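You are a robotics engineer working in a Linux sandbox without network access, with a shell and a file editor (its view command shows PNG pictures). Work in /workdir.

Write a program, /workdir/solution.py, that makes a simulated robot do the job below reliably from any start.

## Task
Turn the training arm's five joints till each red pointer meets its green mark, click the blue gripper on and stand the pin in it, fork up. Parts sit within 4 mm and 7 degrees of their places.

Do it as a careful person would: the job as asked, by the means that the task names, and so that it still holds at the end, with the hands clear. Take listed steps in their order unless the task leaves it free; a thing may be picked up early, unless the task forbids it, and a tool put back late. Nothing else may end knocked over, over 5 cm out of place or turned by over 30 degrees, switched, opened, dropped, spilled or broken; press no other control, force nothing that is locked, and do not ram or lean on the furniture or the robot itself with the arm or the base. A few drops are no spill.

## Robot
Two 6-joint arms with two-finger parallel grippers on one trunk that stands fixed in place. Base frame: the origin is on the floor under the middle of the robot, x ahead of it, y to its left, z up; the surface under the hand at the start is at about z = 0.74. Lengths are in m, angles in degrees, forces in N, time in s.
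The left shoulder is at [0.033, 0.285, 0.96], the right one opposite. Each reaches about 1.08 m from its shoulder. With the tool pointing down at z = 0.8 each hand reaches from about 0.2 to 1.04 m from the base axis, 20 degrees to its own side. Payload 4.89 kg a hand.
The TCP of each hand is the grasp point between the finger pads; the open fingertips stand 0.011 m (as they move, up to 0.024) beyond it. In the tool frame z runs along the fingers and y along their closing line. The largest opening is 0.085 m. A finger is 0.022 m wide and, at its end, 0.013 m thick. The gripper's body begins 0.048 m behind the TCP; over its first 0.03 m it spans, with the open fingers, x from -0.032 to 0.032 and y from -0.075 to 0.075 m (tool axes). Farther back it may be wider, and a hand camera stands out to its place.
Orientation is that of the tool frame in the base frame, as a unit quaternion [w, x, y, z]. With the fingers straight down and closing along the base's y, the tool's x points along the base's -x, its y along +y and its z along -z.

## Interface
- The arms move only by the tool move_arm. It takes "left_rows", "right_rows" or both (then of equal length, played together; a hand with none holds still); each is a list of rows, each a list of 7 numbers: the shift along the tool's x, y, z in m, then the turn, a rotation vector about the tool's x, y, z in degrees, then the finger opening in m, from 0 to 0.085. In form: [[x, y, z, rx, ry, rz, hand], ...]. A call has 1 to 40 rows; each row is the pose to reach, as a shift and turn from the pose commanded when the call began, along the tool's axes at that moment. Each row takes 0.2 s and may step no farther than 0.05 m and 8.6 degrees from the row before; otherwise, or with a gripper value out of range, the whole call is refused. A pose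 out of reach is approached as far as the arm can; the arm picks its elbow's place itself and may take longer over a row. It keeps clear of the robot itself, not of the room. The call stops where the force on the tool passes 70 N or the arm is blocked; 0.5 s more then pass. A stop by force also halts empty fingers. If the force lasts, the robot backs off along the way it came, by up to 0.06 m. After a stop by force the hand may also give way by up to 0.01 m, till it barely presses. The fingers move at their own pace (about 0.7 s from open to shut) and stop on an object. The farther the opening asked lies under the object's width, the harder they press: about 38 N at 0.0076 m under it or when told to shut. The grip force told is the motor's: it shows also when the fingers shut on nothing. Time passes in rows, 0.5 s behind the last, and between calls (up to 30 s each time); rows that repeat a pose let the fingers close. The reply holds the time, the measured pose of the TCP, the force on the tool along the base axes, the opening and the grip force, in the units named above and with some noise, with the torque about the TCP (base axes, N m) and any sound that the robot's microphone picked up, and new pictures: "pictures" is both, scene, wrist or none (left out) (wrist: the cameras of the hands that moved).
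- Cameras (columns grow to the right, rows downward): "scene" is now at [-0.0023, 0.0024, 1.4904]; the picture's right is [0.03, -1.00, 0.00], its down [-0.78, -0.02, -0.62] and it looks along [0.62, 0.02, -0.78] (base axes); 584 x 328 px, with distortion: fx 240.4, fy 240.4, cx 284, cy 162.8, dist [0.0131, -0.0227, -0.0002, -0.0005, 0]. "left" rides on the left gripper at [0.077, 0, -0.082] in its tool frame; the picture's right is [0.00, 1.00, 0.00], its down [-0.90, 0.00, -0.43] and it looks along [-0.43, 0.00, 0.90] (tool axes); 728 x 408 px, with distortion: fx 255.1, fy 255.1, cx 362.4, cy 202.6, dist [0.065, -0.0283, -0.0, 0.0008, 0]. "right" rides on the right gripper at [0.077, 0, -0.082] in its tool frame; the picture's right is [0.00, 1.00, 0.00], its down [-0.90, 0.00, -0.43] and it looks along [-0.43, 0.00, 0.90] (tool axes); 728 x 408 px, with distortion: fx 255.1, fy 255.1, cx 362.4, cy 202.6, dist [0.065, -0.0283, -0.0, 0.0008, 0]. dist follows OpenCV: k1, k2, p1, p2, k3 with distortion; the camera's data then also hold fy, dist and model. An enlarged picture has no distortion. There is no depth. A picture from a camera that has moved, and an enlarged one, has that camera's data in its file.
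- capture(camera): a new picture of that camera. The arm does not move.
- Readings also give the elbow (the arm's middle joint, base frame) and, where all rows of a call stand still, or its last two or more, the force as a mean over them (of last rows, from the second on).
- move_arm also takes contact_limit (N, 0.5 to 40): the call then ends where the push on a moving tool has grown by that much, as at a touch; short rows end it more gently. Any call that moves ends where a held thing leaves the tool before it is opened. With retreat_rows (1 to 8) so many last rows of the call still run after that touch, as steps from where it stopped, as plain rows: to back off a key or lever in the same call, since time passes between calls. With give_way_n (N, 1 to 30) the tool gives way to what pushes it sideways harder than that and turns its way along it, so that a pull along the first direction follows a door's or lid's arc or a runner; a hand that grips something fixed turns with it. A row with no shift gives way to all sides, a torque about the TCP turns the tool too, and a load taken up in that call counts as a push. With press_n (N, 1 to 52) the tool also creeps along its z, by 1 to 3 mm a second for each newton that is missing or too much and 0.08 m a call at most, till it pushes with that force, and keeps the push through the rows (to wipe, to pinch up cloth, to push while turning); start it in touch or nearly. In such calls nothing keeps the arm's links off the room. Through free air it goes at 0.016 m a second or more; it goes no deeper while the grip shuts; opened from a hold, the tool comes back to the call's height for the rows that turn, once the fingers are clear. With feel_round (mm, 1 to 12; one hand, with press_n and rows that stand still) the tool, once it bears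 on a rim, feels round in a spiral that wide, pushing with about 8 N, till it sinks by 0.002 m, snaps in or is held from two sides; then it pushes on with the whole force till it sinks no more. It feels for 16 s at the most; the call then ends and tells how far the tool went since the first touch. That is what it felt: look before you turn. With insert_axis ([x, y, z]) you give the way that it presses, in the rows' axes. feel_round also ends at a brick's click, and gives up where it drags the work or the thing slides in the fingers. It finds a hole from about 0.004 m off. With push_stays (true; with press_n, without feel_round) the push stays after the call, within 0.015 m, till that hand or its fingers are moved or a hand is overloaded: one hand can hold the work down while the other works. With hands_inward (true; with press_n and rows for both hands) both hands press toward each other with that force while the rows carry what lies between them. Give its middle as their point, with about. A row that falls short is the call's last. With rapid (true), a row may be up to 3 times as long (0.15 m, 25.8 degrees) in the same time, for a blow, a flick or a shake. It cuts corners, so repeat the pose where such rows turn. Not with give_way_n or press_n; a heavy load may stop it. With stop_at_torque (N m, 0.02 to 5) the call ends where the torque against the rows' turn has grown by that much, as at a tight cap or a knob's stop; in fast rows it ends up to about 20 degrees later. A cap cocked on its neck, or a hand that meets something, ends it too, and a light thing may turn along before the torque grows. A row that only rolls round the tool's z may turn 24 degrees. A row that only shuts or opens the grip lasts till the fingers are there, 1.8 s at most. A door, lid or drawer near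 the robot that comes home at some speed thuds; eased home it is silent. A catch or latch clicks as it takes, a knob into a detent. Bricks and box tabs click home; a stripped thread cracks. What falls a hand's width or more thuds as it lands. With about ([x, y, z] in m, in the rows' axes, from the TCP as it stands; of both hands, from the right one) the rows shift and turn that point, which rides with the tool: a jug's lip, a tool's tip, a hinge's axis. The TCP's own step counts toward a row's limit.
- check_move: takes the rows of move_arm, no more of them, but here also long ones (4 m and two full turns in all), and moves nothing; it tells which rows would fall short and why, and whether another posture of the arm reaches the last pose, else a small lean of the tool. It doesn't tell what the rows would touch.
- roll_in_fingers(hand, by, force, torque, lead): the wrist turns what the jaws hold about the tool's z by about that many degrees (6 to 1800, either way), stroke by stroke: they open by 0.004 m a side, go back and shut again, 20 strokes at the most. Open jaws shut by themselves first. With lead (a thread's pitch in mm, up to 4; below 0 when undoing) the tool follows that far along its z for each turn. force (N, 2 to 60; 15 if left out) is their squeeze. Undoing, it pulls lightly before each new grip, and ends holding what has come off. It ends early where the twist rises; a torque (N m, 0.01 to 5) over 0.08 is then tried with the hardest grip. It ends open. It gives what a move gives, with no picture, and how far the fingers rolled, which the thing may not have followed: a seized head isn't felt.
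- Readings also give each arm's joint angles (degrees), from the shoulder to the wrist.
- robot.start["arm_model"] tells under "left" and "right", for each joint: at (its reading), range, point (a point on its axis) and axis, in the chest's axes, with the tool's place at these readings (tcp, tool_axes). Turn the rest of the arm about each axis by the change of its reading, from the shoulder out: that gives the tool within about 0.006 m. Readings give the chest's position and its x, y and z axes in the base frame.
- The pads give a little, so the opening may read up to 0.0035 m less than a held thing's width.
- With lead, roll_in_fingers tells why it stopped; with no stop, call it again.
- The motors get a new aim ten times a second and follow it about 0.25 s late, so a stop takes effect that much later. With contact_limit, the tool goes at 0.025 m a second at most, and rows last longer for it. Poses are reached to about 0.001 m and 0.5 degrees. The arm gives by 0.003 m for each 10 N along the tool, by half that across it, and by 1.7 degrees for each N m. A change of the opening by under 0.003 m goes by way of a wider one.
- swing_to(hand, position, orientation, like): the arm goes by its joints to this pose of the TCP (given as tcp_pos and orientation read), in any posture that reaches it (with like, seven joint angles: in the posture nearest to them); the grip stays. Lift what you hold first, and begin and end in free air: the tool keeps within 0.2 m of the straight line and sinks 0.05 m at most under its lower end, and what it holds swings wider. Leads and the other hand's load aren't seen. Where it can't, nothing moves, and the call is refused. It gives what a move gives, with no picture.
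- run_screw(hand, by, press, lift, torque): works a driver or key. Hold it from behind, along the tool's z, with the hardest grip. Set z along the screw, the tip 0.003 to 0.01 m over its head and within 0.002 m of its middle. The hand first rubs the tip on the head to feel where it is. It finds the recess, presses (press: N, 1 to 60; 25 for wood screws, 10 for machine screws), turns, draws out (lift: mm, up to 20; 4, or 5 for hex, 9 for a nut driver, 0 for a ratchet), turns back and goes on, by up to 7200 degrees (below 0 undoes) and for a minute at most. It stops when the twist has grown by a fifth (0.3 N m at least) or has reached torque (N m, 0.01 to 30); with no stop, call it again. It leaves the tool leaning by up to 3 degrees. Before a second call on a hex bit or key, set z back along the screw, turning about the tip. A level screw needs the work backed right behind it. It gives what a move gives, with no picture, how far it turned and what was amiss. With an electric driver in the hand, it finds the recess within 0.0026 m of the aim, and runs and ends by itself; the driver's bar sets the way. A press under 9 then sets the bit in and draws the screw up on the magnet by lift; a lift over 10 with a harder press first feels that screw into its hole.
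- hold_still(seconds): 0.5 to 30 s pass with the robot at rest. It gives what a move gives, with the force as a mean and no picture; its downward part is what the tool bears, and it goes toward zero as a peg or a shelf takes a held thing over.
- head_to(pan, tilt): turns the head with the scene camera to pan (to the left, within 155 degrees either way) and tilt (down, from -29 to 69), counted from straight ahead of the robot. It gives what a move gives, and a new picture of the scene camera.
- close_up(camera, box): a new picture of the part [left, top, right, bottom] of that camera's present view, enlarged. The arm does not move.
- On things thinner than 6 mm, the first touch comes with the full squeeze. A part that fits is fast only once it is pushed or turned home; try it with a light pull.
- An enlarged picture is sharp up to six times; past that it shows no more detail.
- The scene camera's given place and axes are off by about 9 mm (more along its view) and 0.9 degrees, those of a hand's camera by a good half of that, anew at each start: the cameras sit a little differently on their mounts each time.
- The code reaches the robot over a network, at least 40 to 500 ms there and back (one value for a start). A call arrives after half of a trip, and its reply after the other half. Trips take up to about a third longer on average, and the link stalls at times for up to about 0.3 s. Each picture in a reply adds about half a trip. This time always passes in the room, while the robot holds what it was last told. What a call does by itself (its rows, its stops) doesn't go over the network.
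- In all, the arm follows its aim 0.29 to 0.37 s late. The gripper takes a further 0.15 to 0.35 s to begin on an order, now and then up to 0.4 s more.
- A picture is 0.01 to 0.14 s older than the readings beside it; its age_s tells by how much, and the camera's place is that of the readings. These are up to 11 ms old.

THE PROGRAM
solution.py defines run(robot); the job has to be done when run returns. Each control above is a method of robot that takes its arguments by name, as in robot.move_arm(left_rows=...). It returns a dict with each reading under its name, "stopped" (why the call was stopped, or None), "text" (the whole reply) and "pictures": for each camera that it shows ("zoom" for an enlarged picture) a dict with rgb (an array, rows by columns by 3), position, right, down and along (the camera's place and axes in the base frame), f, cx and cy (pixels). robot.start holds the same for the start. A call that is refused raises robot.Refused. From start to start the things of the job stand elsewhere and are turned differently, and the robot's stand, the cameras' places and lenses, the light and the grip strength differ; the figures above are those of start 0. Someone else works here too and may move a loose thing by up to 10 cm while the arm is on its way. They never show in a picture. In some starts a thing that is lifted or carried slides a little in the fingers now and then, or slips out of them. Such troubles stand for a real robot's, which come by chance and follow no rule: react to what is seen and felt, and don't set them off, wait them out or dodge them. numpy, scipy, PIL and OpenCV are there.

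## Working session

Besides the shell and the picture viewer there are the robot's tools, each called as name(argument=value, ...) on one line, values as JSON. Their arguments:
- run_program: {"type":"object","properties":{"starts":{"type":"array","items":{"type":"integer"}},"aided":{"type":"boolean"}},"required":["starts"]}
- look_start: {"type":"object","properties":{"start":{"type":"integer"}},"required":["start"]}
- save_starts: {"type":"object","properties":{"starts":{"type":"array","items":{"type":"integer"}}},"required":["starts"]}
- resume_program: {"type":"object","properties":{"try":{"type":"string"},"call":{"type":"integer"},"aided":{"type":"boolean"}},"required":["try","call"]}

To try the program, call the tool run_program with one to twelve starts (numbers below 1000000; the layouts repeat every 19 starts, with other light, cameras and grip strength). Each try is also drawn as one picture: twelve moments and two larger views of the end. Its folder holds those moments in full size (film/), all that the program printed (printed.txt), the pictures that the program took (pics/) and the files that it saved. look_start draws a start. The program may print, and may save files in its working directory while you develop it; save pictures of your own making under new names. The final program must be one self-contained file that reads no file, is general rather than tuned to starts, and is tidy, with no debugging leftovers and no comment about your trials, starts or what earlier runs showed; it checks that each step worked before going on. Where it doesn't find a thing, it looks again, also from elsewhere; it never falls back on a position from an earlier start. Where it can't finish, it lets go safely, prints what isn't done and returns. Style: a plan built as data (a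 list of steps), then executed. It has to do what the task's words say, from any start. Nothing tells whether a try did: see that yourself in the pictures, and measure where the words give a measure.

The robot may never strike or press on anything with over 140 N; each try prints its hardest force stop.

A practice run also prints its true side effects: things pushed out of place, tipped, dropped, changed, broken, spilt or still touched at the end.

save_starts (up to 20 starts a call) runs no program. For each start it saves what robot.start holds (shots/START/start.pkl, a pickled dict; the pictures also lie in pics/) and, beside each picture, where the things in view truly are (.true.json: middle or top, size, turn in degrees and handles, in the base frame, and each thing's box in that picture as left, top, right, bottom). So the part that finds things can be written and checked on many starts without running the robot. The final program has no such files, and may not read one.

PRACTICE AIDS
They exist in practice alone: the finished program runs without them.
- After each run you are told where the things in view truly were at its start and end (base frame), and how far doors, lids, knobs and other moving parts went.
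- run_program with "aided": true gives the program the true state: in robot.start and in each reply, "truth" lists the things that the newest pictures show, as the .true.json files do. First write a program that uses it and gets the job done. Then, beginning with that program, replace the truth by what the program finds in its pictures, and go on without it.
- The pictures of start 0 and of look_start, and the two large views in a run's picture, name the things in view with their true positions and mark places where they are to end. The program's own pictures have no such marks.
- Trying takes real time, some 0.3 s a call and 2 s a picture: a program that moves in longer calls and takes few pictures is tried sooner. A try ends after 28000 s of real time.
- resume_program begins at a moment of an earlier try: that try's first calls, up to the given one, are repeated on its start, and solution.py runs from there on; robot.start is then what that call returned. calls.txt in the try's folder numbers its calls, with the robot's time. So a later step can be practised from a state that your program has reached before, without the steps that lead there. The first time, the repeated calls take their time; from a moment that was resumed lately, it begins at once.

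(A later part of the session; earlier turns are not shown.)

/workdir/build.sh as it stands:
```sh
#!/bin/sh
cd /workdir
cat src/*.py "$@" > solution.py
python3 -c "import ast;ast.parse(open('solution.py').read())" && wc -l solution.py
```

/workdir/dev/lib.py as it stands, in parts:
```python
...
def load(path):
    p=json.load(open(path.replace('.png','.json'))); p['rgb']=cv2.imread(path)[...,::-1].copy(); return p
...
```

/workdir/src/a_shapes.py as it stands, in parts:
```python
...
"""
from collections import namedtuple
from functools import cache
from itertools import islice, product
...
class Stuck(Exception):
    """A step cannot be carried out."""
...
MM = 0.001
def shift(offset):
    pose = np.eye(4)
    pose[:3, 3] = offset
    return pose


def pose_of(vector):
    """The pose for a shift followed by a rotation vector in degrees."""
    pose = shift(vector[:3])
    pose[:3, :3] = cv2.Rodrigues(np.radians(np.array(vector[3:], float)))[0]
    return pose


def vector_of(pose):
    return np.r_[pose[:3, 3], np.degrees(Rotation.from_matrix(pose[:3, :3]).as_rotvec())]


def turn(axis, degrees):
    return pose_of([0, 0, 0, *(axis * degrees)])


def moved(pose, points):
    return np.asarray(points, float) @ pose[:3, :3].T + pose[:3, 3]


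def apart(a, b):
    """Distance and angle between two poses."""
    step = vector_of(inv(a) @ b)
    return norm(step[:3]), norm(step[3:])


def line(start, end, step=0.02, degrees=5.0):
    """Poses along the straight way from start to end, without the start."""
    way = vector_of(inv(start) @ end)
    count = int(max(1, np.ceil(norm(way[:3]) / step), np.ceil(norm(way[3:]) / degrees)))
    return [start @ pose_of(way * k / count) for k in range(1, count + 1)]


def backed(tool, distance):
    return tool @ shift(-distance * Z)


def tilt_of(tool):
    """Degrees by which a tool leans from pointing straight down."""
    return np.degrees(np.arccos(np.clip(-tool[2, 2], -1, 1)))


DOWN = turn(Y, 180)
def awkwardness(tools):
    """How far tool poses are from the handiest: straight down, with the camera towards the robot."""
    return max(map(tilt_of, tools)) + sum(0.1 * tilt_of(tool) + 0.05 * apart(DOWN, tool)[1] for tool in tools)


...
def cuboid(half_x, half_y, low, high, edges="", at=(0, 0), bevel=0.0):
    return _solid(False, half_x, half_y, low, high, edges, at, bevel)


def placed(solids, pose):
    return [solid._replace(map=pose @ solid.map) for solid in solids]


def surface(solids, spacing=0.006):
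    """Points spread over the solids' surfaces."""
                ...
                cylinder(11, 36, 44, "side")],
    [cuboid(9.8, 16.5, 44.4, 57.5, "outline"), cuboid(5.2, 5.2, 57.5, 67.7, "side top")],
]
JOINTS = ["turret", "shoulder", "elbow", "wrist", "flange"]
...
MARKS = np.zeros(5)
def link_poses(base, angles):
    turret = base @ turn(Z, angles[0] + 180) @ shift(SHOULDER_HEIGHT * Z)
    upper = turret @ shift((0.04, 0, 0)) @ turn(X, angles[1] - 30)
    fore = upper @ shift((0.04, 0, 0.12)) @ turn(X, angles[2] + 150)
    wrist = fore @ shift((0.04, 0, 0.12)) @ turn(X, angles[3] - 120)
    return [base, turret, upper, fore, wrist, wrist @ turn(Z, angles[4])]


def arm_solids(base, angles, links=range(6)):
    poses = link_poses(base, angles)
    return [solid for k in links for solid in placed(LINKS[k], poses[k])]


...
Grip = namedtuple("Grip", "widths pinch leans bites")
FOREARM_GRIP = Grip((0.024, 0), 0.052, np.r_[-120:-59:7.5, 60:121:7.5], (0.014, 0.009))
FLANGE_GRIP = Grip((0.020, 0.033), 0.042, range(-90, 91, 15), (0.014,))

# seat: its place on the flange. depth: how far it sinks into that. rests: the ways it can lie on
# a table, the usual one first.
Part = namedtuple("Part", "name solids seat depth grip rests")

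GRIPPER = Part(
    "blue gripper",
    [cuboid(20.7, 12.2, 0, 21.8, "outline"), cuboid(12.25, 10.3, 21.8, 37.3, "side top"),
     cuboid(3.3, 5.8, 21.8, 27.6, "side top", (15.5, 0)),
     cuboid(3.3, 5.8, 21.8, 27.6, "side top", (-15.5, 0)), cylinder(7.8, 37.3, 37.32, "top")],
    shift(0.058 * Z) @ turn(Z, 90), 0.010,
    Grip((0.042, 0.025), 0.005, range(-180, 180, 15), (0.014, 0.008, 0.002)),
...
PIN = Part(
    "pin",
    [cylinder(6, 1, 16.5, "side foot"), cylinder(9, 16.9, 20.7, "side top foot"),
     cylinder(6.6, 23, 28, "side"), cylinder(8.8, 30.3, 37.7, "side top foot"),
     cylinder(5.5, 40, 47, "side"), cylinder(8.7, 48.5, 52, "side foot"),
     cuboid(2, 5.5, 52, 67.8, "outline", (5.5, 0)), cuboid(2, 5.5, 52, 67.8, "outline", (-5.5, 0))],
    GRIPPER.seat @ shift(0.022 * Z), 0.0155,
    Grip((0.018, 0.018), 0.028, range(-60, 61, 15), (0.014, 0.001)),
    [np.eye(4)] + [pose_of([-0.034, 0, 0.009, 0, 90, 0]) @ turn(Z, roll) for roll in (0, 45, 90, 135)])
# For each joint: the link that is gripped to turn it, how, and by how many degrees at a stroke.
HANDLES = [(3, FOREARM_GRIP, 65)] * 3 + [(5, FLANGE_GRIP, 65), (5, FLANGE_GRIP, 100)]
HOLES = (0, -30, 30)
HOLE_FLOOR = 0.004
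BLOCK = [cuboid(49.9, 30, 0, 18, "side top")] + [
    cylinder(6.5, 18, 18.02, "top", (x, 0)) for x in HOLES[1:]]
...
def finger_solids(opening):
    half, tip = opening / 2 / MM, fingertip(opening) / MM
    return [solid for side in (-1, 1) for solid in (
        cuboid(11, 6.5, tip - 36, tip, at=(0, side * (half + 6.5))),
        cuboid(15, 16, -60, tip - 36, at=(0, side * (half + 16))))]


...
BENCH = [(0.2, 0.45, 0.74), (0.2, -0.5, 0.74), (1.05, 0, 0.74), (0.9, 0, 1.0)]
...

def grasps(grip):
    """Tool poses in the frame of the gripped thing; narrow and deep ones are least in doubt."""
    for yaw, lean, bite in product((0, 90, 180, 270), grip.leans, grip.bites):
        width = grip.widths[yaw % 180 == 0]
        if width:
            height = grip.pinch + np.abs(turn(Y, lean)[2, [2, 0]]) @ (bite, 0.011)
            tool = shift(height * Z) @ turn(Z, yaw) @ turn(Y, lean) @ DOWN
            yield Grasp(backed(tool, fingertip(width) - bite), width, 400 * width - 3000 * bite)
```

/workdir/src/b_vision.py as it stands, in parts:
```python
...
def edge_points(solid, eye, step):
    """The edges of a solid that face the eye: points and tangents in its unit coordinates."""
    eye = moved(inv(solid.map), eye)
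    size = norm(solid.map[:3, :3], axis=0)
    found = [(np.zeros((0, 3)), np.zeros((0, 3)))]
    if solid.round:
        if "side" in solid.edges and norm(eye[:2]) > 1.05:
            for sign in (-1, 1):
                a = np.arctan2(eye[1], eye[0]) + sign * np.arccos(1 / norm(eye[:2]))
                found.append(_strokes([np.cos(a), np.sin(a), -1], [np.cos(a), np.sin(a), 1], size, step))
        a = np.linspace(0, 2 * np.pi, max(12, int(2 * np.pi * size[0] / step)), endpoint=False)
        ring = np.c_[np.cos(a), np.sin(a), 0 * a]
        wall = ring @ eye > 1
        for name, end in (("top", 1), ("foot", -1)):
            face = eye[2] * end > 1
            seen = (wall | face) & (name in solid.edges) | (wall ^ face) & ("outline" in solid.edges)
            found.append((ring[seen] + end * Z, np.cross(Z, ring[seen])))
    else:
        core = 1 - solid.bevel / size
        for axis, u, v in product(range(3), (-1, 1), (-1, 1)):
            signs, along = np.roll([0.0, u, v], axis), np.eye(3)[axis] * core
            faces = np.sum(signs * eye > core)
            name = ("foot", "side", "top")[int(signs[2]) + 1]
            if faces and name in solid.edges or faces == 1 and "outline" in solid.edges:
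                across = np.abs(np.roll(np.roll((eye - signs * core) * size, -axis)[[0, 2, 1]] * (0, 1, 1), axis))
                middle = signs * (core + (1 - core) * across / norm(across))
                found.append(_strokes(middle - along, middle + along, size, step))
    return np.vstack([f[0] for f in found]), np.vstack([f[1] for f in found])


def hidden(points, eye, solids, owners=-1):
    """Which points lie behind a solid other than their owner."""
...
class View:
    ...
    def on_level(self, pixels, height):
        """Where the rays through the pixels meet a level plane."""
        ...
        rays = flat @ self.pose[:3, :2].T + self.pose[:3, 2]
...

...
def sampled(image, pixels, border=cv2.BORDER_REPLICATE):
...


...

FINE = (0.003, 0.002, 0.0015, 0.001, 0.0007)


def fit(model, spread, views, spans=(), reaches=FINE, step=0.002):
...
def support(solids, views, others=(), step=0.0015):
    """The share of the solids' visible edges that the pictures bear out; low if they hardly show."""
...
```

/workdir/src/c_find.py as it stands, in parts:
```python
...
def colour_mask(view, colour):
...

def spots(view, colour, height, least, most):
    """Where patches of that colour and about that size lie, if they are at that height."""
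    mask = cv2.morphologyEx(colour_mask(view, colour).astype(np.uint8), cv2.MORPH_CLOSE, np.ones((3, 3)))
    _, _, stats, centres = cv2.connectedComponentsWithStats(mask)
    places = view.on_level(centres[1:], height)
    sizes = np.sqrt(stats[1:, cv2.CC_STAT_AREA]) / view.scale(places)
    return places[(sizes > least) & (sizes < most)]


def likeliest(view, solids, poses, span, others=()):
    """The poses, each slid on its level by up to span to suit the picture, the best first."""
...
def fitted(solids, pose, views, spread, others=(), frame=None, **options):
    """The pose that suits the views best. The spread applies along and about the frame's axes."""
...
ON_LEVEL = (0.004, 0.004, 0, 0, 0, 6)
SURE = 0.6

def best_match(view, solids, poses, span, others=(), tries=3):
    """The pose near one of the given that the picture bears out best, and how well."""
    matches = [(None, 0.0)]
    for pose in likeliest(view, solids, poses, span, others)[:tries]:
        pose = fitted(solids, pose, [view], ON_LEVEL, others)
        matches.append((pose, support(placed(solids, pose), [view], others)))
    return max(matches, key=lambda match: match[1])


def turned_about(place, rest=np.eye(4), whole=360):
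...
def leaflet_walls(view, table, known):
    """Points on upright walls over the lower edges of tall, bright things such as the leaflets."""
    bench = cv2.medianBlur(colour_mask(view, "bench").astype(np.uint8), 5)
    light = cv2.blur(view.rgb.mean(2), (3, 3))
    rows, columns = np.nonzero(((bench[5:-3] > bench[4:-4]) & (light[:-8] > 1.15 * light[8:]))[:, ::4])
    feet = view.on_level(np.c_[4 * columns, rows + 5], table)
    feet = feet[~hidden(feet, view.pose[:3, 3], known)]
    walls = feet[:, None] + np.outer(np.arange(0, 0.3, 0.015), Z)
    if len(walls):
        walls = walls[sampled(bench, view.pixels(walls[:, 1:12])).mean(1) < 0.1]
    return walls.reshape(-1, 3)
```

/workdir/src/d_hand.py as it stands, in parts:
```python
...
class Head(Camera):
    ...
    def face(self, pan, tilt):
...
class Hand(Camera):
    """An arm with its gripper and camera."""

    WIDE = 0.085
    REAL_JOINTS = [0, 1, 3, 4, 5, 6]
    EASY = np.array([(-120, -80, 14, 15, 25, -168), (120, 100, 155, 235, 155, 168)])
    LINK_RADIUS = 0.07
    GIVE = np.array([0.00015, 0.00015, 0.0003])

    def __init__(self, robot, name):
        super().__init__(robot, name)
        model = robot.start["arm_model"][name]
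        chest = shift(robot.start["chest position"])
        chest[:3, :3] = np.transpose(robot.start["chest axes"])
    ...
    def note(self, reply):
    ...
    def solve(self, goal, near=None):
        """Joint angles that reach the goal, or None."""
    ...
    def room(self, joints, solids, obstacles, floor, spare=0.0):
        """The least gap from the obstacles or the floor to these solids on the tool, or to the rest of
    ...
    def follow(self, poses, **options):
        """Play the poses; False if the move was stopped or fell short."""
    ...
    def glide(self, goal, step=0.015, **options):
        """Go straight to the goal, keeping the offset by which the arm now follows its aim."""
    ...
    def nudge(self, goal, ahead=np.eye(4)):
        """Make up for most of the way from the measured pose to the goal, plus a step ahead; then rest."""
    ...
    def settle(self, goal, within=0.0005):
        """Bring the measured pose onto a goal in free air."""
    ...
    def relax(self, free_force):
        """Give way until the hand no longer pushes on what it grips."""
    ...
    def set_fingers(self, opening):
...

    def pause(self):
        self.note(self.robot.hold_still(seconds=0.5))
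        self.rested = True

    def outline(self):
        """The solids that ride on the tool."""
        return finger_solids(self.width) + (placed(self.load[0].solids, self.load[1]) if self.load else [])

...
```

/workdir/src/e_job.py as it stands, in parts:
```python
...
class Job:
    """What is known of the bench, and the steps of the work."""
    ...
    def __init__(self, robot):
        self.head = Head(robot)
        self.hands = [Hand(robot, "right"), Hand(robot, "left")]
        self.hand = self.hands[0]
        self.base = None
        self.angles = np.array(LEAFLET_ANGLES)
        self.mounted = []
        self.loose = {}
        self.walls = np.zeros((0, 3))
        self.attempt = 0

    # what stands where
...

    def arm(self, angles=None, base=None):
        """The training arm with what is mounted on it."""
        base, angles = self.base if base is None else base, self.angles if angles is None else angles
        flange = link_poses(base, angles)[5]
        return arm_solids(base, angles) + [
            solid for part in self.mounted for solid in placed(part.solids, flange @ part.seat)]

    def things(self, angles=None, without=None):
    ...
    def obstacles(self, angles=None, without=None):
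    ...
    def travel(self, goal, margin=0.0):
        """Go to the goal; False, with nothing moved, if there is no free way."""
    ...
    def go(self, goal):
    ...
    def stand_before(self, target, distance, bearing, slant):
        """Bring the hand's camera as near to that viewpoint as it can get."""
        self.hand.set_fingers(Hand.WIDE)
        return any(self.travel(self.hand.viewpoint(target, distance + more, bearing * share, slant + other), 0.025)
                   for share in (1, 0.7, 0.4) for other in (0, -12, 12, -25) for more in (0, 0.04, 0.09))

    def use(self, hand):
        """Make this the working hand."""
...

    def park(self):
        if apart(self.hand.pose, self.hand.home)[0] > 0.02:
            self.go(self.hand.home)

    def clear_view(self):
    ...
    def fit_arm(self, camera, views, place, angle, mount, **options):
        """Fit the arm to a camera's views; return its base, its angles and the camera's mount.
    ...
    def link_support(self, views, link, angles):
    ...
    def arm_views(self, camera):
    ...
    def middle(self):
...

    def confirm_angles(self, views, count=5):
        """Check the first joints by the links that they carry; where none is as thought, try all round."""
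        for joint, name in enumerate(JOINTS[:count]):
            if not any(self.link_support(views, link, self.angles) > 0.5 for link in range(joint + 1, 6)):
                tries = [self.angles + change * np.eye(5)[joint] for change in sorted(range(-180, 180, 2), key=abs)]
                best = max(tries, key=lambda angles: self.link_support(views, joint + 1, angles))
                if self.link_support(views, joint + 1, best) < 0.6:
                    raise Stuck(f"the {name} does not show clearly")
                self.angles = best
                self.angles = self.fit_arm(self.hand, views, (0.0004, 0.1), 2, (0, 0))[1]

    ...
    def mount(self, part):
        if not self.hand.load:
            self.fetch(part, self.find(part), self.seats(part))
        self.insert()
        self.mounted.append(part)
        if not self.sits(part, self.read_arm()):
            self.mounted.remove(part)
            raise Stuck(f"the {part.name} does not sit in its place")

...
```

```bash
cd /workdir; cp -r src /tmp/src_016; python3 - <<'EOF'
p='src/a_shapes.py'; s=open(p).read()
s=s.replace('''    [cuboid(9.8, 16.5, 44.4, 57.5, "outline"), cuboid(5.2, 5.2, 57.5, 67.7, "side top")],''','''    [cuboid(10.3, 16.8, 44.1, 57.7, "outline", bevel=1.6), cuboid(6, 6, 58, 67, "outline", bevel=1.1)],''')
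s=s.replace('''[cuboid(20.7, 12.2, 0, 21.8, "outline"), cuboid(12.25''','''[cuboid(20.9, 12.4, 0, 21.8, "outline", bevel=1.3), cuboid(12.25''')
s=s.replace("FLANGE_GRIP = Grip((0.020, 0.033),","FLANGE_GRIP = Grip((0.021, 0.034),")
s=s.replace('''Grip((0.018, 0.018), 0.028, range(-60, 61, 15), (0.014, 0.001)),
    [np.eye(4)] + [pose_of([-0.034, 0, 0.009, 0, 90, 0]) @ turn(Z, roll) for roll in (0, 45, 90, 135)])''','''Grip((0.018, 0.018), 0.028, range(-90, 91, 15), (0.014, 0.006, 0.003, 0.001)),
    [np.eye(4)] + [pose_of([-0.034, 0, 0.009, 0, 90, 0]) @ turn(Z, roll) for roll in (0, 90)])''')
s=s.replace('''def grasps(grip):
    """Tool poses in the frame of the gripped thing; narrow and deep ones are least in doubt."""
''','''def grasps(grip, twist=0.0):
    """Tool poses in the frame of the gripped thing; narrow and deep ones are least in doubt."""
''').replace("turn(Z, yaw) @ turn(Y, lean) @ DOWN","turn(Z, yaw + twist) @ turn(Y, lean) @ DOWN")
s=s.rstrip('\n')+'''


def roll_of(pose):
    """By how many degrees a lying thing has rolled from having one of its sides up."""
    return (np.degrees(np.arctan2(pose[2, 1], pose[2, 0])) + 45) % 90 - 45 if abs(pose[2, 2]) < 0.5 else 0.0


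'''
s=s.replace("from collections import namedtuple","from collections import Counter, namedtuple")
open(p,'w').write(s)

p='src/b_vision.py'; s=open(p).read()
s=s.replace('''                across = np.abs(np.roll(np.roll((eye - signs * core) * size, -axis)[[0, 2, 1]] * (0, 1, 1), axis))
''','''                across = np.abs(np.cross(along, (eye - signs * core) * size))
''')
open(p,'w').write(s)

p='src/c_find.py'; s=open(p).read()
s=s.replace('''def spots(view, colour, height, least, most):
    """Where patches of that colour and about that size lie, if they are at that height."""
    mask = cv2.morphologyEx(colour_mask(view, colour).astype(np.uint8), cv2.MORPH_CLOSE, np.ones((3, 3)))
''','''def silhouette(view, solids, height):
    """The pixels in which the solids hide the level at that height, and a rim round them."""
    rows, columns = view.rgb.shape[:2]
    pixels = np.stack(np.meshgrid(np.arange(0, columns, 2), np.arange(0, rows, 2)), -1)
    mask = hidden(view.on_level(pixels.reshape(-1, 2), height), view.pose[:3, 3], solids)
    return cv2.dilate(cv2.resize(mask.reshape(pixels.shape[:2]).astype(np.uint8), (columns, rows)), np.ones((5, 5))) > 0


def spots(view, colour, height, least, most, known=()):
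    """Where patches of that colour and about that size lie, if they are at that height."""
    mask = colour_mask(view, colour) & ~silhouette(view, known, height - 0.02)
    mask = cv2.morphologyEx(mask.astype(np.uint8), cv2.MORPH_CLOSE, np.ones((3, 3)))
''')
s=s.replace('''def best_match(view, solids, poses, span, others=(), tries=3):
    """The pose near one of the given that the picture bears out best, and how well."""
    matches = [(None, 0.0)]
    for pose in likeliest(view, solids, poses, span, others)[:tries]:
        pose = fitted(solids, pose, [view], ON_LEVEL, others)
        matches.append((pose, support(placed(solids, pose), [view], others)))
    return max(matches, key=lambda match: match[1])
''','''def best_of(solids, poses, views, others):
    """The pose that the views bear out best, and how well."""
    matches = [(pose, support(placed(solids, pose), views, others)) for pose in poses]
    return max(matches, key=lambda match: match[1], default=(None, 0.0))


def best_match(view, solids, poses, span, others=()):
    """The best pose on the level near one of the given, and how well the picture bears it out."""
    likely = likeliest(view, solids, poses, span, others)[:3 + len(poses) // 30]
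    return best_of(solids, [fitted(solids, pose, [view], ON_LEVEL, others) for pose in likely], [view], others)
''')
s=s.replace('''    if len(walls):
        walls = walls[sampled(bench, view.pixels(walls[:, 1:12])).mean(1) < 0.1]
    return walls.reshape(-1, 3)''','''    if len(walls):
        walls = walls[sampled(bench, view.pixels(walls[:, 1:12])).mean(1) < 0.1]
    in_a_row = (norm(walls[:, None, 0] - walls[:, 0], axis=2) < 0.05).sum(1) > 4
    return walls[in_a_row].reshape(-1, 3)''')
open(p,'w').write(s)

p='src/d_hand.py'; s=open(p).read()
s=s.replace('''    def pause(self):
        self.note(self.robot.hold_still(seconds=0.5))''','''    def pause(self, seconds=0.5):
        self.note(self.robot.hold_still(seconds=seconds))''')
s=s.replace('''    def outline(self):''','''    def carrying(self, pose):
        """The tool's pose that has its load at the given pose."""
        return pose @ inv(self.load[1])

    def outline(self):''')
open(p,'w').write(s)

p='src/e_job.py'; s=open(p).read()
head=s[:s.index("    def confirm_angles(")]
head=head.replace('''        self.mounted = []
        self.loose = {}
        self.walls = np.zeros((0, 3))
        self.attempt = 0
''','''        self.unread = 0     # how many joints, from the turret on, may have moved since they were read
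        self.views = []     # those of the last reading
        self.mounted = []
        self.loose = {}
        self.walls = np.zeros((0, 3))
        self.setbacks = 0   # of the step in hand
''').replace("self.attempt","self.setbacks")
head=head.replace('''        self.hand.set_fingers(Hand.WIDE)
        return any(''','''        if not self.hand.load:
            self.hand.set_fingers(Hand.WIDE)
        return any(''')
head=head.replace('''    def park(self):
        if apart(self.hand.pose, self.hand.home)[0] > 0.02:
            self.go(self.hand.home)
''','''    def is_parked(self):
        return apart(self.hand.pose, self.hand.home)[0] < 0.02

    def park(self):
        if not self.is_parked():
            self.go(self.hand.home)
''')
body='''    def shows(self, joint, views):
        """Whether the views bear out the joint's angle, by some link that it carries."""
        return any(self.link_support(views, link, self.angles) > 0.5 for link in range(joint + 1, 6))

    def confirm_angles(self, views, count=5):
        """Where one of the first joints is not as thought, try it all round."""
        for joint, name in enumerate(JOINTS[:count]):
            if not self.shows(joint, views):
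                tries = [self.angles + change * np.eye(5)[joint] for change in sorted(range(-180, 180, 2), key=abs)]
                best = max(tries, key=lambda angles: self.link_support(views, joint + 1, angles))
                if self.link_support(views, joint + 1, best) < SURE:
                    raise Stuck(f"the {name} does not show clearly")
                self.angles = best
                self.angles = self.fit_arm(self.hand, views, (0.0004, 0.1), 2, (0, 0))[1]

    def near_seat(self, part, views, heights=(0,)):
        """Where the views show the part in or on its seat, or None."""
        below = self.mounted[:self.mounted.index(part)] if part in self.mounted else self.mounted
        others = self.arm(parts=below)
        seat = self.flange() @ part.seat
        poses = [fitted(part.solids, seat @ shift(height * Z), views, (0.001, 0.001, 0.003, 2, 2, 4), others, seat)
                 for height in heights]
        pose, share = best_of(part.solids, poses, views, others)
        return pose if share > SURE else None

    def sits(self, part, views):
        """Whether the views show the part home in its seat."""
        pose = self.near_seat(part, views)
        return pose is not None and np.less(apart(self.flange() @ part.seat, pose), (0.0025, 6)).all()

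    def is_read(self):
        return not self.unread

    def read_arm(self):
        """Measure the joint angles and see that the mounted parts sit; in doubt, from more sides."""
        views, spread = [], np.where(np.arange(5) < self.unread, 3, 0.1)
        for bearing in (0, 40, -40):
            if self.stand_before(self.middle(), 0.24 + 0.02 * self.setbacks, bearing, 45):
                views += self.arm_views(self.hand)
                self.angles = self.fit_arm(self.hand, views, (0.0004, 0.1), spread, (0, 0), reaches=WIDER)[1]
                if self.shows(self.unread - 1, views) and all(self.sits(part, views) for part in self.mounted[-1:]):
                    break
        if not views:
            raise Stuck("there is no free place to look at the training arm from")
        self.confirm_angles(views, self.unread)
        while self.mounted and not self.sits(self.mounted[-1], views):
            print(f"The {self.mounted.pop().name} does not sit in its place.")
        self.unread, self.views = 0, views

    # gripping

    def fits(self, hand, tools, width, clouds, spare=0.0):
        """Whether the open hand has room at each pose, and on its way in there, among that pose's obstacles."""
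        fingers, ways = finger_solids(width + self.PLAY), []
        for tool, cloud in zip(tools, clouds):
            stops = []
            for back in np.linspace(0, self.STAND_OFF, 4):
                stops.append(hand.solve(backed(tool, back), stops[-1] if stops else None))
                if hand.room(stops[-1], fingers, cloud, self.table, spare) < 0.0025:
                    return False
            ways.append([stops[-1], stops[0]])
        return all(map(hand.allowed, ways))

    def pick_one(self, options):
        """The first of the options; after setbacks, a later one."""
        some = list(islice(options, 1 + self.setbacks // 2))
        return some[-1] if some else None

    def close_in(self, tool, width):
        """From the stand-off, go in and grip; return the force on the hand as it was in free air."""
        hand = self.hand
        hand.pause()
        free_force = hand.force
        if not hand.glide(tool, 0.004, contact_limit=6):
            raise Stuck("the fingers touched something on their way in")
        hand.settle(tool)
        hand.set_fingers(0)
        if abs(hand.width - width + 0.001) > 0.004:
            raise Stuck("the fingers did not close on what they should")
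        return free_force

    def let_go(self):
        hand = self.hand
        hand.load = None
        hand.set_fingers(hand.width + self.PLAY)
        hand.follow(line(hand.aim, backed(hand.aim, self.STAND_OFF), 0.008))

    # turning the joints

    def felt_angles(self, link, hold, guess):
        """The joint angles that the pose of the gripping hand implies."""
        def miss(angles):
            off = vector_of(inv(link_poses(self.base, angles)[link] @ hold) @ self.hand.pose)
            return np.r_[off[:3] / MM, off[3:], (angles - guess) / 20]

        return least_squares(miss, guess).x

    def ways_to_turn(self, joint, aim):
        """Holds on the joint's handle, with their widths and the angles that one stroke then gets to.

        Long strokes and handy holds come first. The joints before this one are led onto their
        marks too, except by the mounted gripper, which that would pull off.
        """
        (link, grip, most), frame, goal = HANDLES[joint], np.eye(4), self.angles.copy()
        if link == 5 and self.mounted:
            grip, frame = GRIPPER.grip, GRIPPER.seat
        else:
            goal[:joint] = MARKS[:joint]
        rest = aim - self.angles[joint]
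        for strokes in sorted({int(abs(rest) / span) + 1 for span in (most, most / 2, most / 4)}):
            goal[joint] = self.angles[joint] + rest / strokes
            stages = np.linspace(self.angles, goal, 4)
            handles = np.array([link_poses(self.base, angles)[link] @ frame for angles in stages])
            clouds = [self.obstacles(angles) for angles in stages]
            for grasp in sorted(grasps(grip), key=lambda grasp: grasp.doubt + awkwardness(handles @ grasp.tool)):
                if self.fits(self.hand, handles @ grasp.tool, grasp.width, clouds):
                    yield frame @ grasp.tool, grasp.width, goal.copy()

    def is_on_mark(self, joint):
        return abs(self.angles[joint] - MARKS[joint]) < self.ON_MARK

    def turn_joint(self, joint, aim=0.0):
        """Grip the arm and lead the joint one stroke towards the aim, which is its mark unless given."""
        self.empty_hand()
        self.use(self.hands[self.setbacks // 3 % 2])
        hand, link = self.hand, HANDLES[joint][0]
        choice = self.pick_one(self.ways_to_turn(joint, aim))
        if not choice:
            raise Stuck(f"there is no room to turn the {JOINTS[joint]}")
        hold, width, goal = choice
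        start = link_poses(self.base, self.angles)[link]
        hand.set_fingers(width + self.PLAY)
        self.go(backed(start @ hold, self.STAND_OFF))
        free_force = self.close_in(start @ hold, width)

        self.unread, lead, asked = link, inv(start) @ hand.aim, goal
        way = np.linspace(self.angles, goal, 2 + int(np.abs(goal - self.angles).max() / 2.5))[1:]
        for _ in range(4):
            poses = [link_poses(self.base, angles)[link] @ lead for angles in way]
            went = hand.follow(poses + poses[-1:] * 2, contact_limit=30)
            self.angles = self.felt_angles(link, hold, goal)
            if not went:
                raise Stuck(f"the {JOINTS[joint]} resisted")
            if (np.abs(goal - self.angles) < (0.4, 0.4, 0.4, 0.7, 0.7)).all() or abs(goal[joint]) > self.ON_MARK:
                break
            asked = asked + np.clip(0.7 * (goal - self.angles), -1.5, 1.5)
            way = [asked]
        hand.relax(free_force)
        self.let_go()

    def offset(self, angles):
        """How far the pin's place is from where it is with every pointer on its mark."""
        ends = [moved(self.flange(some) @ PIN.seat, [0 * Z, 0.035 * Z]) for some in (angles, MARKS)]
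        return norm(ends[0] - ends[1], axis=1).max()

    def is_true(self):
        return self.mounted or self.hand.load or self.offset(self.angles) < 0.0012 and np.abs(self.angles).max() < 1

    def true_up(self):
        """Take out what the joints are still off by, all at once, with the flange in the fingers."""
        self.turn_joint(4)

    def has_kept(self):
        return self.offset(self.angles) < 0.003

    def bring_back(self):
        """Turn back the joint that takes the pin's place farthest off."""
        self.turn_joint(int(np.argmax([self.offset(alone) for alone in np.diag(self.angles)])))

    # finding the loose things

    def lookouts(self):
        """Cameras with a wide view of the bench, from one place after another."""
        for pan, tilt in ((0, 50), (10, 60)):
            self.park()
            self.head.face(pan, tilt)
            yield self.head, self.head.view(BENCH, 0)
        for x, y in ((0, 0.2), (0, -0.2), (-0.15, 0), (0.12, 0.05)):
            spot = moved(self.base, (x, y, 0))
            if self.stand_before(spot, 0.38, -200 * y, 15):
                yield self.hand, self.hand.view(spot, 0.2)

    def spots_near(self, view, colour, least, most, known=()):
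        """Places on the bench, round the arm, under patches of that colour and size."""
        found = spots(view, colour, self.table + 0.012, least, most, known) - 0.012 * Z
        distances = norm(found - self.base[:3, 3], axis=1)
        return [found[k] for k in np.argsort(distances)[:5] if distances[k] < 0.55]

    def find_block(self, camera, wide):
        for spot in self.spots_near(wide, "black", 0.04, 0.12):
            view = camera.view(spot + 0.02 * Z, 0.06)
            pose, share = best_match(view, BLOCK, turned_about(spot, whole=180), 0.015, self.arm())
            if share > SURE:
                self.loose["block"] = placed(BLOCK, pose)
                return pose
        return None

    def guesses(self, part, camera, wide):
        """Cameras, each with the poses to try in its picture: first with the part standing, then lying."""
        block = self.find_block(camera, wide)
        if part is GRIPPER:
            if block is not None:
                self.loose[PIN.name] = placed(PIN.solids, block)
            places = self.spots_near(wide, "blue", 0.01, 0.05)
            standing = places if self.setbacks % 3 < 2 else []
        else:
            places = self.spots_near(wide, "other", 0.012, 0.05, self.things())
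            standing = [] if block is None else [moved(block, (x * MM, 0, HOLE_FLOOR)) for x in HOLES]
        for spot in standing:
            yield camera, turned_about(spot, whole=180)
        for spot, bearing in product(places, (0, 60)):
            if self.stand_before(spot, 0.2, bearing * np.sign(self.base[1, 3] - spot[1]), 25):
                yield self.hand, [pose for rest in part.rests for pose in turned_about(spot, rest)]

    def find(self, part):
        """Where the part is: on the bench or, after a mishap, perched on its seat."""
        self.loose.pop(part.name, None)
        pose = self.near_seat(part, self.views, np.linspace(0, part.depth, 4))
        if pose is not None:
            return pose
        for camera, wide in self.lookouts():
            for eye, poses in self.guesses(part, camera, wide):
                view = eye.view([moved(pose, (0, 0, 0.025)) for pose in poses], 0.04)
                pose, share = best_match(view, part.solids, poses, 0.012, self.things())
                if share > SURE:
                    return pose
        raise Stuck(f"the {part.name} is not to be seen")

    def look_again(self, part, pose):
        """From the stand-off, the part's exact pose."""
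        others = self.things(without=part.name)
        view = self.hand.view(surface(placed(part.solids, pose)), 0.012)
        rest = shift(-pose[:3, 3]) @ pose
        poses = [shift(pose[:3, 3]) @ turn(Z, yaw) @ rest for yaw in range(-84, 90, 12)]
        pose, share = best_match(view, part.solids, poses, 0.008, others)
        if share > SURE and part is PIN and pose[2, 2] < 0.5:
            rolled = [fitted(part.solids, pose @ turn(Z, roll), [view], (0, 0, 0, 0, 0, 8), others, pose)
                      for roll in range(-90, 90, 15)]
            pose, share = best_of(part.solids, rolled, [view], others)
        if share < SURE:
            raise Stuck(f"the {part.name} is no longer where it was")
        return pose

    # carrying a part

    def seats(self, part, angles=None):
        """The part's seat, both ways round."""
        return [self.flange(angles) @ part.seat @ turn(Z, yaw) for yaw in (0, 180)]

    def free_places(self, part):
        """Poses for the part on bare bench, well away from everything, and handy for its seat."""
        cloud = np.vstack([self.obstacles(without=part.name), surface(self.arm(MARKS))])[:, :2]
        around = [moved(self.base, (x, y, 0)) for x in (-0.1, -0.03, 0.04) for y in (-0.24, -0.2, 0.2, 0.27)]
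        around.sort(key=lambda spot: -min(0.13, norm(cloud - spot[:2], axis=1).min()))
        return [shift(spot) @ turn(Z, yaw) @ rest
                for rest in part.rests[:2] for spot in around[:3] for yaw in (90, 0, 180, 270)]

    def ways_to_carry(self, part, pose, targets, hands, angles=None):
        """Hands and grasps with room both at the part and at one of the targets, the handiest first."""
        others = self.obstacles(angles, without=part.name)
        cloud = np.vstack([others, surface(placed(part.solids, pose))])
        options = [grasp for grasp in grasps(part.grip, roll_of(pose)) if tilt_of(pose @ grasp.tool) < 80]
        rated = [(grasp.doubt + awkwardness([pose @ grasp.tool, target @ grasp.tool]), g, t)
                 for g, grasp in enumerate(options) for t, target in enumerate(targets)
                 if tilt_of(target @ grasp.tool) < 95]
        rated = sorted((cost + 25 * (hand.base is None), h, g, t) for h, hand in enumerate(hands) for cost, g, t in rated)

        @cache
        def reaches(hand, g, spare):
            return self.fits(hand, [pose @ options[g].tool], options[g].width, [cloud], spare)

        for spare, (_, h, g, t) in product((0.012, 0.0), rated):
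            hand, (tool, width, _) = hands[h], options[g]
            if reaches(hand, g, spare) and self.fits(hand, [targets[t] @ tool], width, [others], spare):
                yield hand, tool, width

    def fetch(self, part, pose, targets):
        """Pick the part up so that it can be brought to one of the targets."""
        hands = self.hands
        for _ in range(4):
            self.loose[part.name] = placed(part.solids, pose)
            choice = self.pick_one(self.ways_to_carry(part, pose, targets, hands))
            if not choice:
                raise Stuck(f"there is no room to grip the {part.name}")
            hand, hold, width = choice
            self.use(hand)
            hand.set_fingers(width + self.PLAY)
            self.go(backed(pose @ hold, self.STAND_OFF))
            planned, pose, hands = pose, self.look_again(part, pose), [hand]
            if np.less(apart(planned, pose), (0.004, 8)).all():
                break
        else:
            raise Stuck(f"the {part.name} does not stay where it is seen")
        hand.follow(line(hand.aim, backed(pose @ hold, self.STAND_OFF)))
        self.close_in(pose @ hold, width)
        hand.load, self.views = (part, inv(hold)), []
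        del self.loose[part.name]
        hand.follow(line(hand.aim, shift(0.03 * Z) @ hand.aim, 0.003))
        self.check_load()

    def check_load(self):
        if self.hand.width < Hand.EMPTY:
            raise Stuck(f"the {self.hand.load[0].name} slipped out of the fingers")

    def bring(self, targets, height):
        """Carry the load to that height over the handiest target at which the hand has room; return that one."""
        hand, cloud = self.hand, self.obstacles()
        for target in sorted(targets, key=lambda target: round(awkwardness([hand.carrying(target)]))):
            tool = hand.carrying(target)
            if self.fits(hand, [tool], hand.width, [cloud]) and self.travel(shift(height * Z) @ tool):
                return target
        raise Stuck(f"there is no room to bring the {hand.load[0].name} where it should go")

    def empty_hand(self):
        """Put what the hand holds, if anything, down on the bench."""
        hand = self.hand
        if hand.load:
            part = hand.load[0]
            place = self.bring(self.free_places(part), 0.03)
            if self.setbacks < 3:
                self.look_at_load()
            hand.settle(shift(0.015 * Z) @ hand.carrying(place))
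            if hand.glide(shift(0.003 * Z) @ hand.carrying(place), 0.001, contact_limit=4):
                hand.glide(shift(-0.002 * Z) @ hand.carrying(place), 0.0004, contact_limit=2)
            self.loose[part.name] = placed(part.solids, place)
            self.let_go()

    def within_reach(self, part, pose):
        """Whether the part can be taken from there to its seat once the joints are on their marks."""
        return any(self.ways_to_carry(part, pose, self.seats(part, MARKS), self.hands, MARKS))

    def set_aside(self, part, pose):
        """Move the part to a free place; if the arm hangs over it, swing that away first."""
        self.loose[part.name] = placed(part.solids, pose)
        places = self.free_places(part)
        for swing in (0, -50, 50):
            angles = self.angles + swing * np.eye(5)[0]
            if any(self.ways_to_carry(part, pose, places, self.hands, angles)):
                if swing:
                    self.turn_joint(0, angles[0])
                    self.read_arm()
                    self.park()
                self.fetch(part, pose, places)
                self.empty_hand()
                return
        raise Stuck(f"there is no room to grip the {part.name}")

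    def make_room(self):
        """If the turned arm would hang over the blue gripper, set that aside first."""
        self.empty_hand()
        pose = self.find(GRIPPER)
        self.loose[GRIPPER.name] = placed(GRIPPER.solids, pose)
        if not self.within_reach(GRIPPER, pose):
            self.set_aside(GRIPPER, pose)

    # mounting a part

    def look_at_load(self, *points):
        """Measure how the part lies in the fingers, in a view that also shows the points; return the view."""
        hand, others = self.hand, self.things()
        part, held = hand.load
        view = hand.view(np.vstack([surface(placed(part.solids, hand.pose @ held)), *points]), 0.012)
        self.check_load()

        def tipped(angle, spread, **options):
            return fitted(part.solids, hand.pose @ turn(Y, angle) @ held, [view], spread, others, hand.pose, **options)

        pose, share = best_of(part.solids, [tipped(0, (0.002, 0.0004, 0.001, 0.5, 3, 0.5), reaches=WIDER)], [view], others)
        if share < 0.75:
            slid = [tipped(angle, (0.006, 0.0004, 0.006, 0.5, 6, 0.5), spans=(0.02,)) for angle in range(-48, 49, 8)]
            pose, share = best_of(part.solids, [pose] + slid, [view], others)
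        if share < 0.5:
            raise Stuck(f"the {part.name} does not show clearly in the fingers")
        hand.load = part, inv(hand.pose) @ pose
        return view

    def sight(self, seat):
        """Measure, in one picture, the held part and its seat; return where the seat really is."""
        hand = self.hand
        part, held = hand.load
        view = self.look_at_load(moved(seat, (0, 0, -0.02)))
        if np.greater(apart(held, hand.load[1]), (0.005, 6)).any():
            raise Stuck(f"the {part.name} slid in the fingers")
        near = self.arm()[len(arm_solids(self.base, self.angles, range(4))):]
        cover = placed(part.solids, hand.pose @ hand.load[1])
        return fitted(placed(near, inv(seat)), seat, [view], (0.001, 0.001, 0.0002, 0, 0, 0), cover)

    def insert(self):
        """Lower the held part into its seat, giving way to what pushes it sideways, and let go."""
        hand = self.hand
        part = hand.load[0]
        expected = self.bring(self.seats(part), part.depth + 0.02)
        for gap in (0.005, 0.0025):
            seat = self.sight(expected)
            hand.settle(hand.carrying(seat @ shift((part.depth + gap) * Z)))
        seat = self.sight(expected)
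        hand.pause(1.5)
        free_force, self.unread = hand.force, 5
        for _ in range(50):
            height = (inv(seat) @ hand.pose @ hand.load[1])[2, 3]
            push = (hand.force - free_force) @ seat[:3, :3]
            last_bit = height < 0.002
            blocked = push[2] > (5.5 if last_bit and part.clicks else 3) or height < -0.003
            home = "snap" in hand.sounds if part.clicks else height < 0.0003 or blocked and height < part.depth / 3
            if home or blocked:
                break
            if norm(push[:2]) > 1.5:
                seat = seat @ shift(push * (1, 1, 0) * Hand.GIVE)
            hand.nudge(hand.carrying(seat @ shift(height * Z)), shift(-(0.0005 if last_bit else 0.001) * seat[:3, 2]))
            self.check_load()
        if not home:
            hand.follow(line(hand.aim, shift((part.depth + 0.01 - height) * seat[:3, 2]) @ hand.aim, 0.002))
            raise Stuck(f"the {part.name} did not go home")
        self.let_go()
        self.mounted.append(part)

    def is_mounted(self, part):
        return part in self.mounted

    def mount(self, part):
        if self.setbacks % 4 == 3 or self.hand.load and self.hand.load[0] is not part:
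            self.empty_hand()
        if not self.hand.load:
            pose = self.find(part)
            if not self.within_reach(part, pose):
                self.set_aside(part, pose)
                return
            self.fetch(part, pose, self.seats(part))
        self.insert()

    # setbacks

    def recover(self):
        """Unless a part is still held, open the fingers and draw back; have the joints read anew."""
        hand = self.hand
        hand.pause(1.5)
        if not hand.load or hand.width < Hand.EMPTY:
            self.let_go()
        if hand.base is not None:
            self.unread = 5

    def leave_safely(self):
        for action in (self.empty_hand, self.park):
            try:
                action()
            except (Stuck, self.hand.robot.Refused) as reason:
                print(f"While clearing the hands: {reason}.")


# ---------------------------------------------------------------- the plan

# check tells whether the step holds; one without is done once its action has gone through.
# A step is carried out up to `runs` times; the work goes on without one that is not `needed`.
Step = namedtuple("Step", "words action check details runs needed", defaults=(None, (), 10, True))

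PLAN = [
    Step("take the hands out of view", Job.clear_view),
    Step("find the training arm", Job.find_arm),
    Step("measure the training arm", Job.measure_arm),
    Step("read the joints", Job.read_arm, Job.is_read, runs=100),
    Step("get the blue gripper out of the arm's way", Job.make_room, runs=4, needed=False),
    *(Step(f"turn the {name} to its mark", Job.turn_joint, Job.is_on_mark, (joint,))
      for joint, name in enumerate(JOINTS)),
    Step("true the joints up", Job.true_up, Job.is_true, runs=3, needed=False),
    Step("bring back joints that gave way", Job.bring_back, Job.has_kept, runs=5, needed=False),
    Step("click the blue gripper on", Job.mount, Job.is_mounted, (GRIPPER,), runs=12),
    Step("stand the pin in the gripper", Job.mount, Job.is_mounted, (PIN,), runs=12),
    Step("take the hands clear", Job.park, Job.is_parked),
]
MOST_SETBACKS = 10


def execute(plan, job):
    """Always carry out the first step that does not hold; return the steps that are left undone."""
    runs, setbacks = Counter(), Counter()

    def holds(step):
        return step.check(job, *step.details) if step.check else runs[step.words] > setbacks[step.words]

    def spent(step):
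        return runs[step.words] >= step.runs or setbacks[step.words] >= MOST_SETBACKS

    def next_step():
        return next((step for step in plan if not holds(step) and (step.needed or not spent(step))), None)

    while (step := next_step()) and not spent(step):
        runs[step.words] += 1
        job.setbacks = setbacks[step.words]
        try:
            step.action(job, *step.details)
        except (Stuck, job.hand.robot.Refused) as reason:
            print(f"While trying to {step.words}: {reason}.")
            setbacks[step.words] += 1
            job.recover()
    if step:
        job.leave_safely()
    return [step for step in plan if step.needed and not holds(step)]


def run(robot):
    undone = execute(PLAN, Job(robot))
    if undone:
        print("Not done: " + "; ".join(step.words for step in undone) + ".")
    else:
        print("Done: the pointers are on their marks, the gripper is on and the pin stands in it.")
'''
head=head.replace('''    def arm(self, angles=None, base=None):
        """The training arm with what is mounted on it."""
        base, angles = self.base if base is None else base, self.angles if angles is None else angles
        flange = link_poses(base, angles)[5]
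        return arm_solids(base, angles) + [
            solid for part in self.mounted for solid in placed(part.solids, flange @ part.seat)]
''','''    def arm(self, angles=None, base=None, parts=None):
        """The training arm with the parts on it; what is not given is as it stands."""
        base, angles = self.base if base is None else base, self.angles if angles is None else angles
        flange = link_poses(base, angles)[5]
        return arm_solids(base, angles) + [solid for part in (self.mounted if parts is None else parts)
                                           for solid in placed(part.solids, flange @ part.seat)]
''')
open(p,'w').write(head+body)

p='src/a_shapes.py'; s=open(p).read()
s=s.replace('''# seat: its place on the flange. depth: how far it sinks into that. rests: the ways it can lie on
# a table, the usual one first.
Part = namedtuple("Part", "name solids seat depth grip rests")
''','''
@dataclass(eq=False)
class Part:
    name: str
    solids: list
    seat: np.ndarray   # its place on the flange
    depth: float       # how far it sinks into that
    clicks: bool
    grip: Grip
    rests: list        # the ways it can lie on a table, the usual one first

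''')
s=s.replace("turn(Z, 90), 0.010,","turn(Z, 90), 0.009, True,").replace("shift(0.022 * Z), 0.0155,","shift(0.022 * Z), 0.0155, False,")
s=s.replace("from functools import cache","from dataclasses import dataclass\nfrom functools import cache")
open(p,'w').write(s)
p='src/b_vision.py'; s=open(p).read()
s=s.replace("FINE = (0.003, 0.002, 0.0015, 0.001, 0.0007)\n","FINE = (0.003, 0.002, 0.0015, 0.001, 0.0007)\nWIDER = (0.006, 0.004) + FINE\n")
open(p,'w').write(s)
p='src/d_hand.py'; s=open(p).read()
s=s.replace("    WIDE = 0.085\n","    WIDE = 0.085\n    EMPTY = 0.008\n")
open(p,'w').write(s)
EOF
./build.sh; python3 -c "
exec(open('solution.py').read())"
```

```text
1483 solution.py
```

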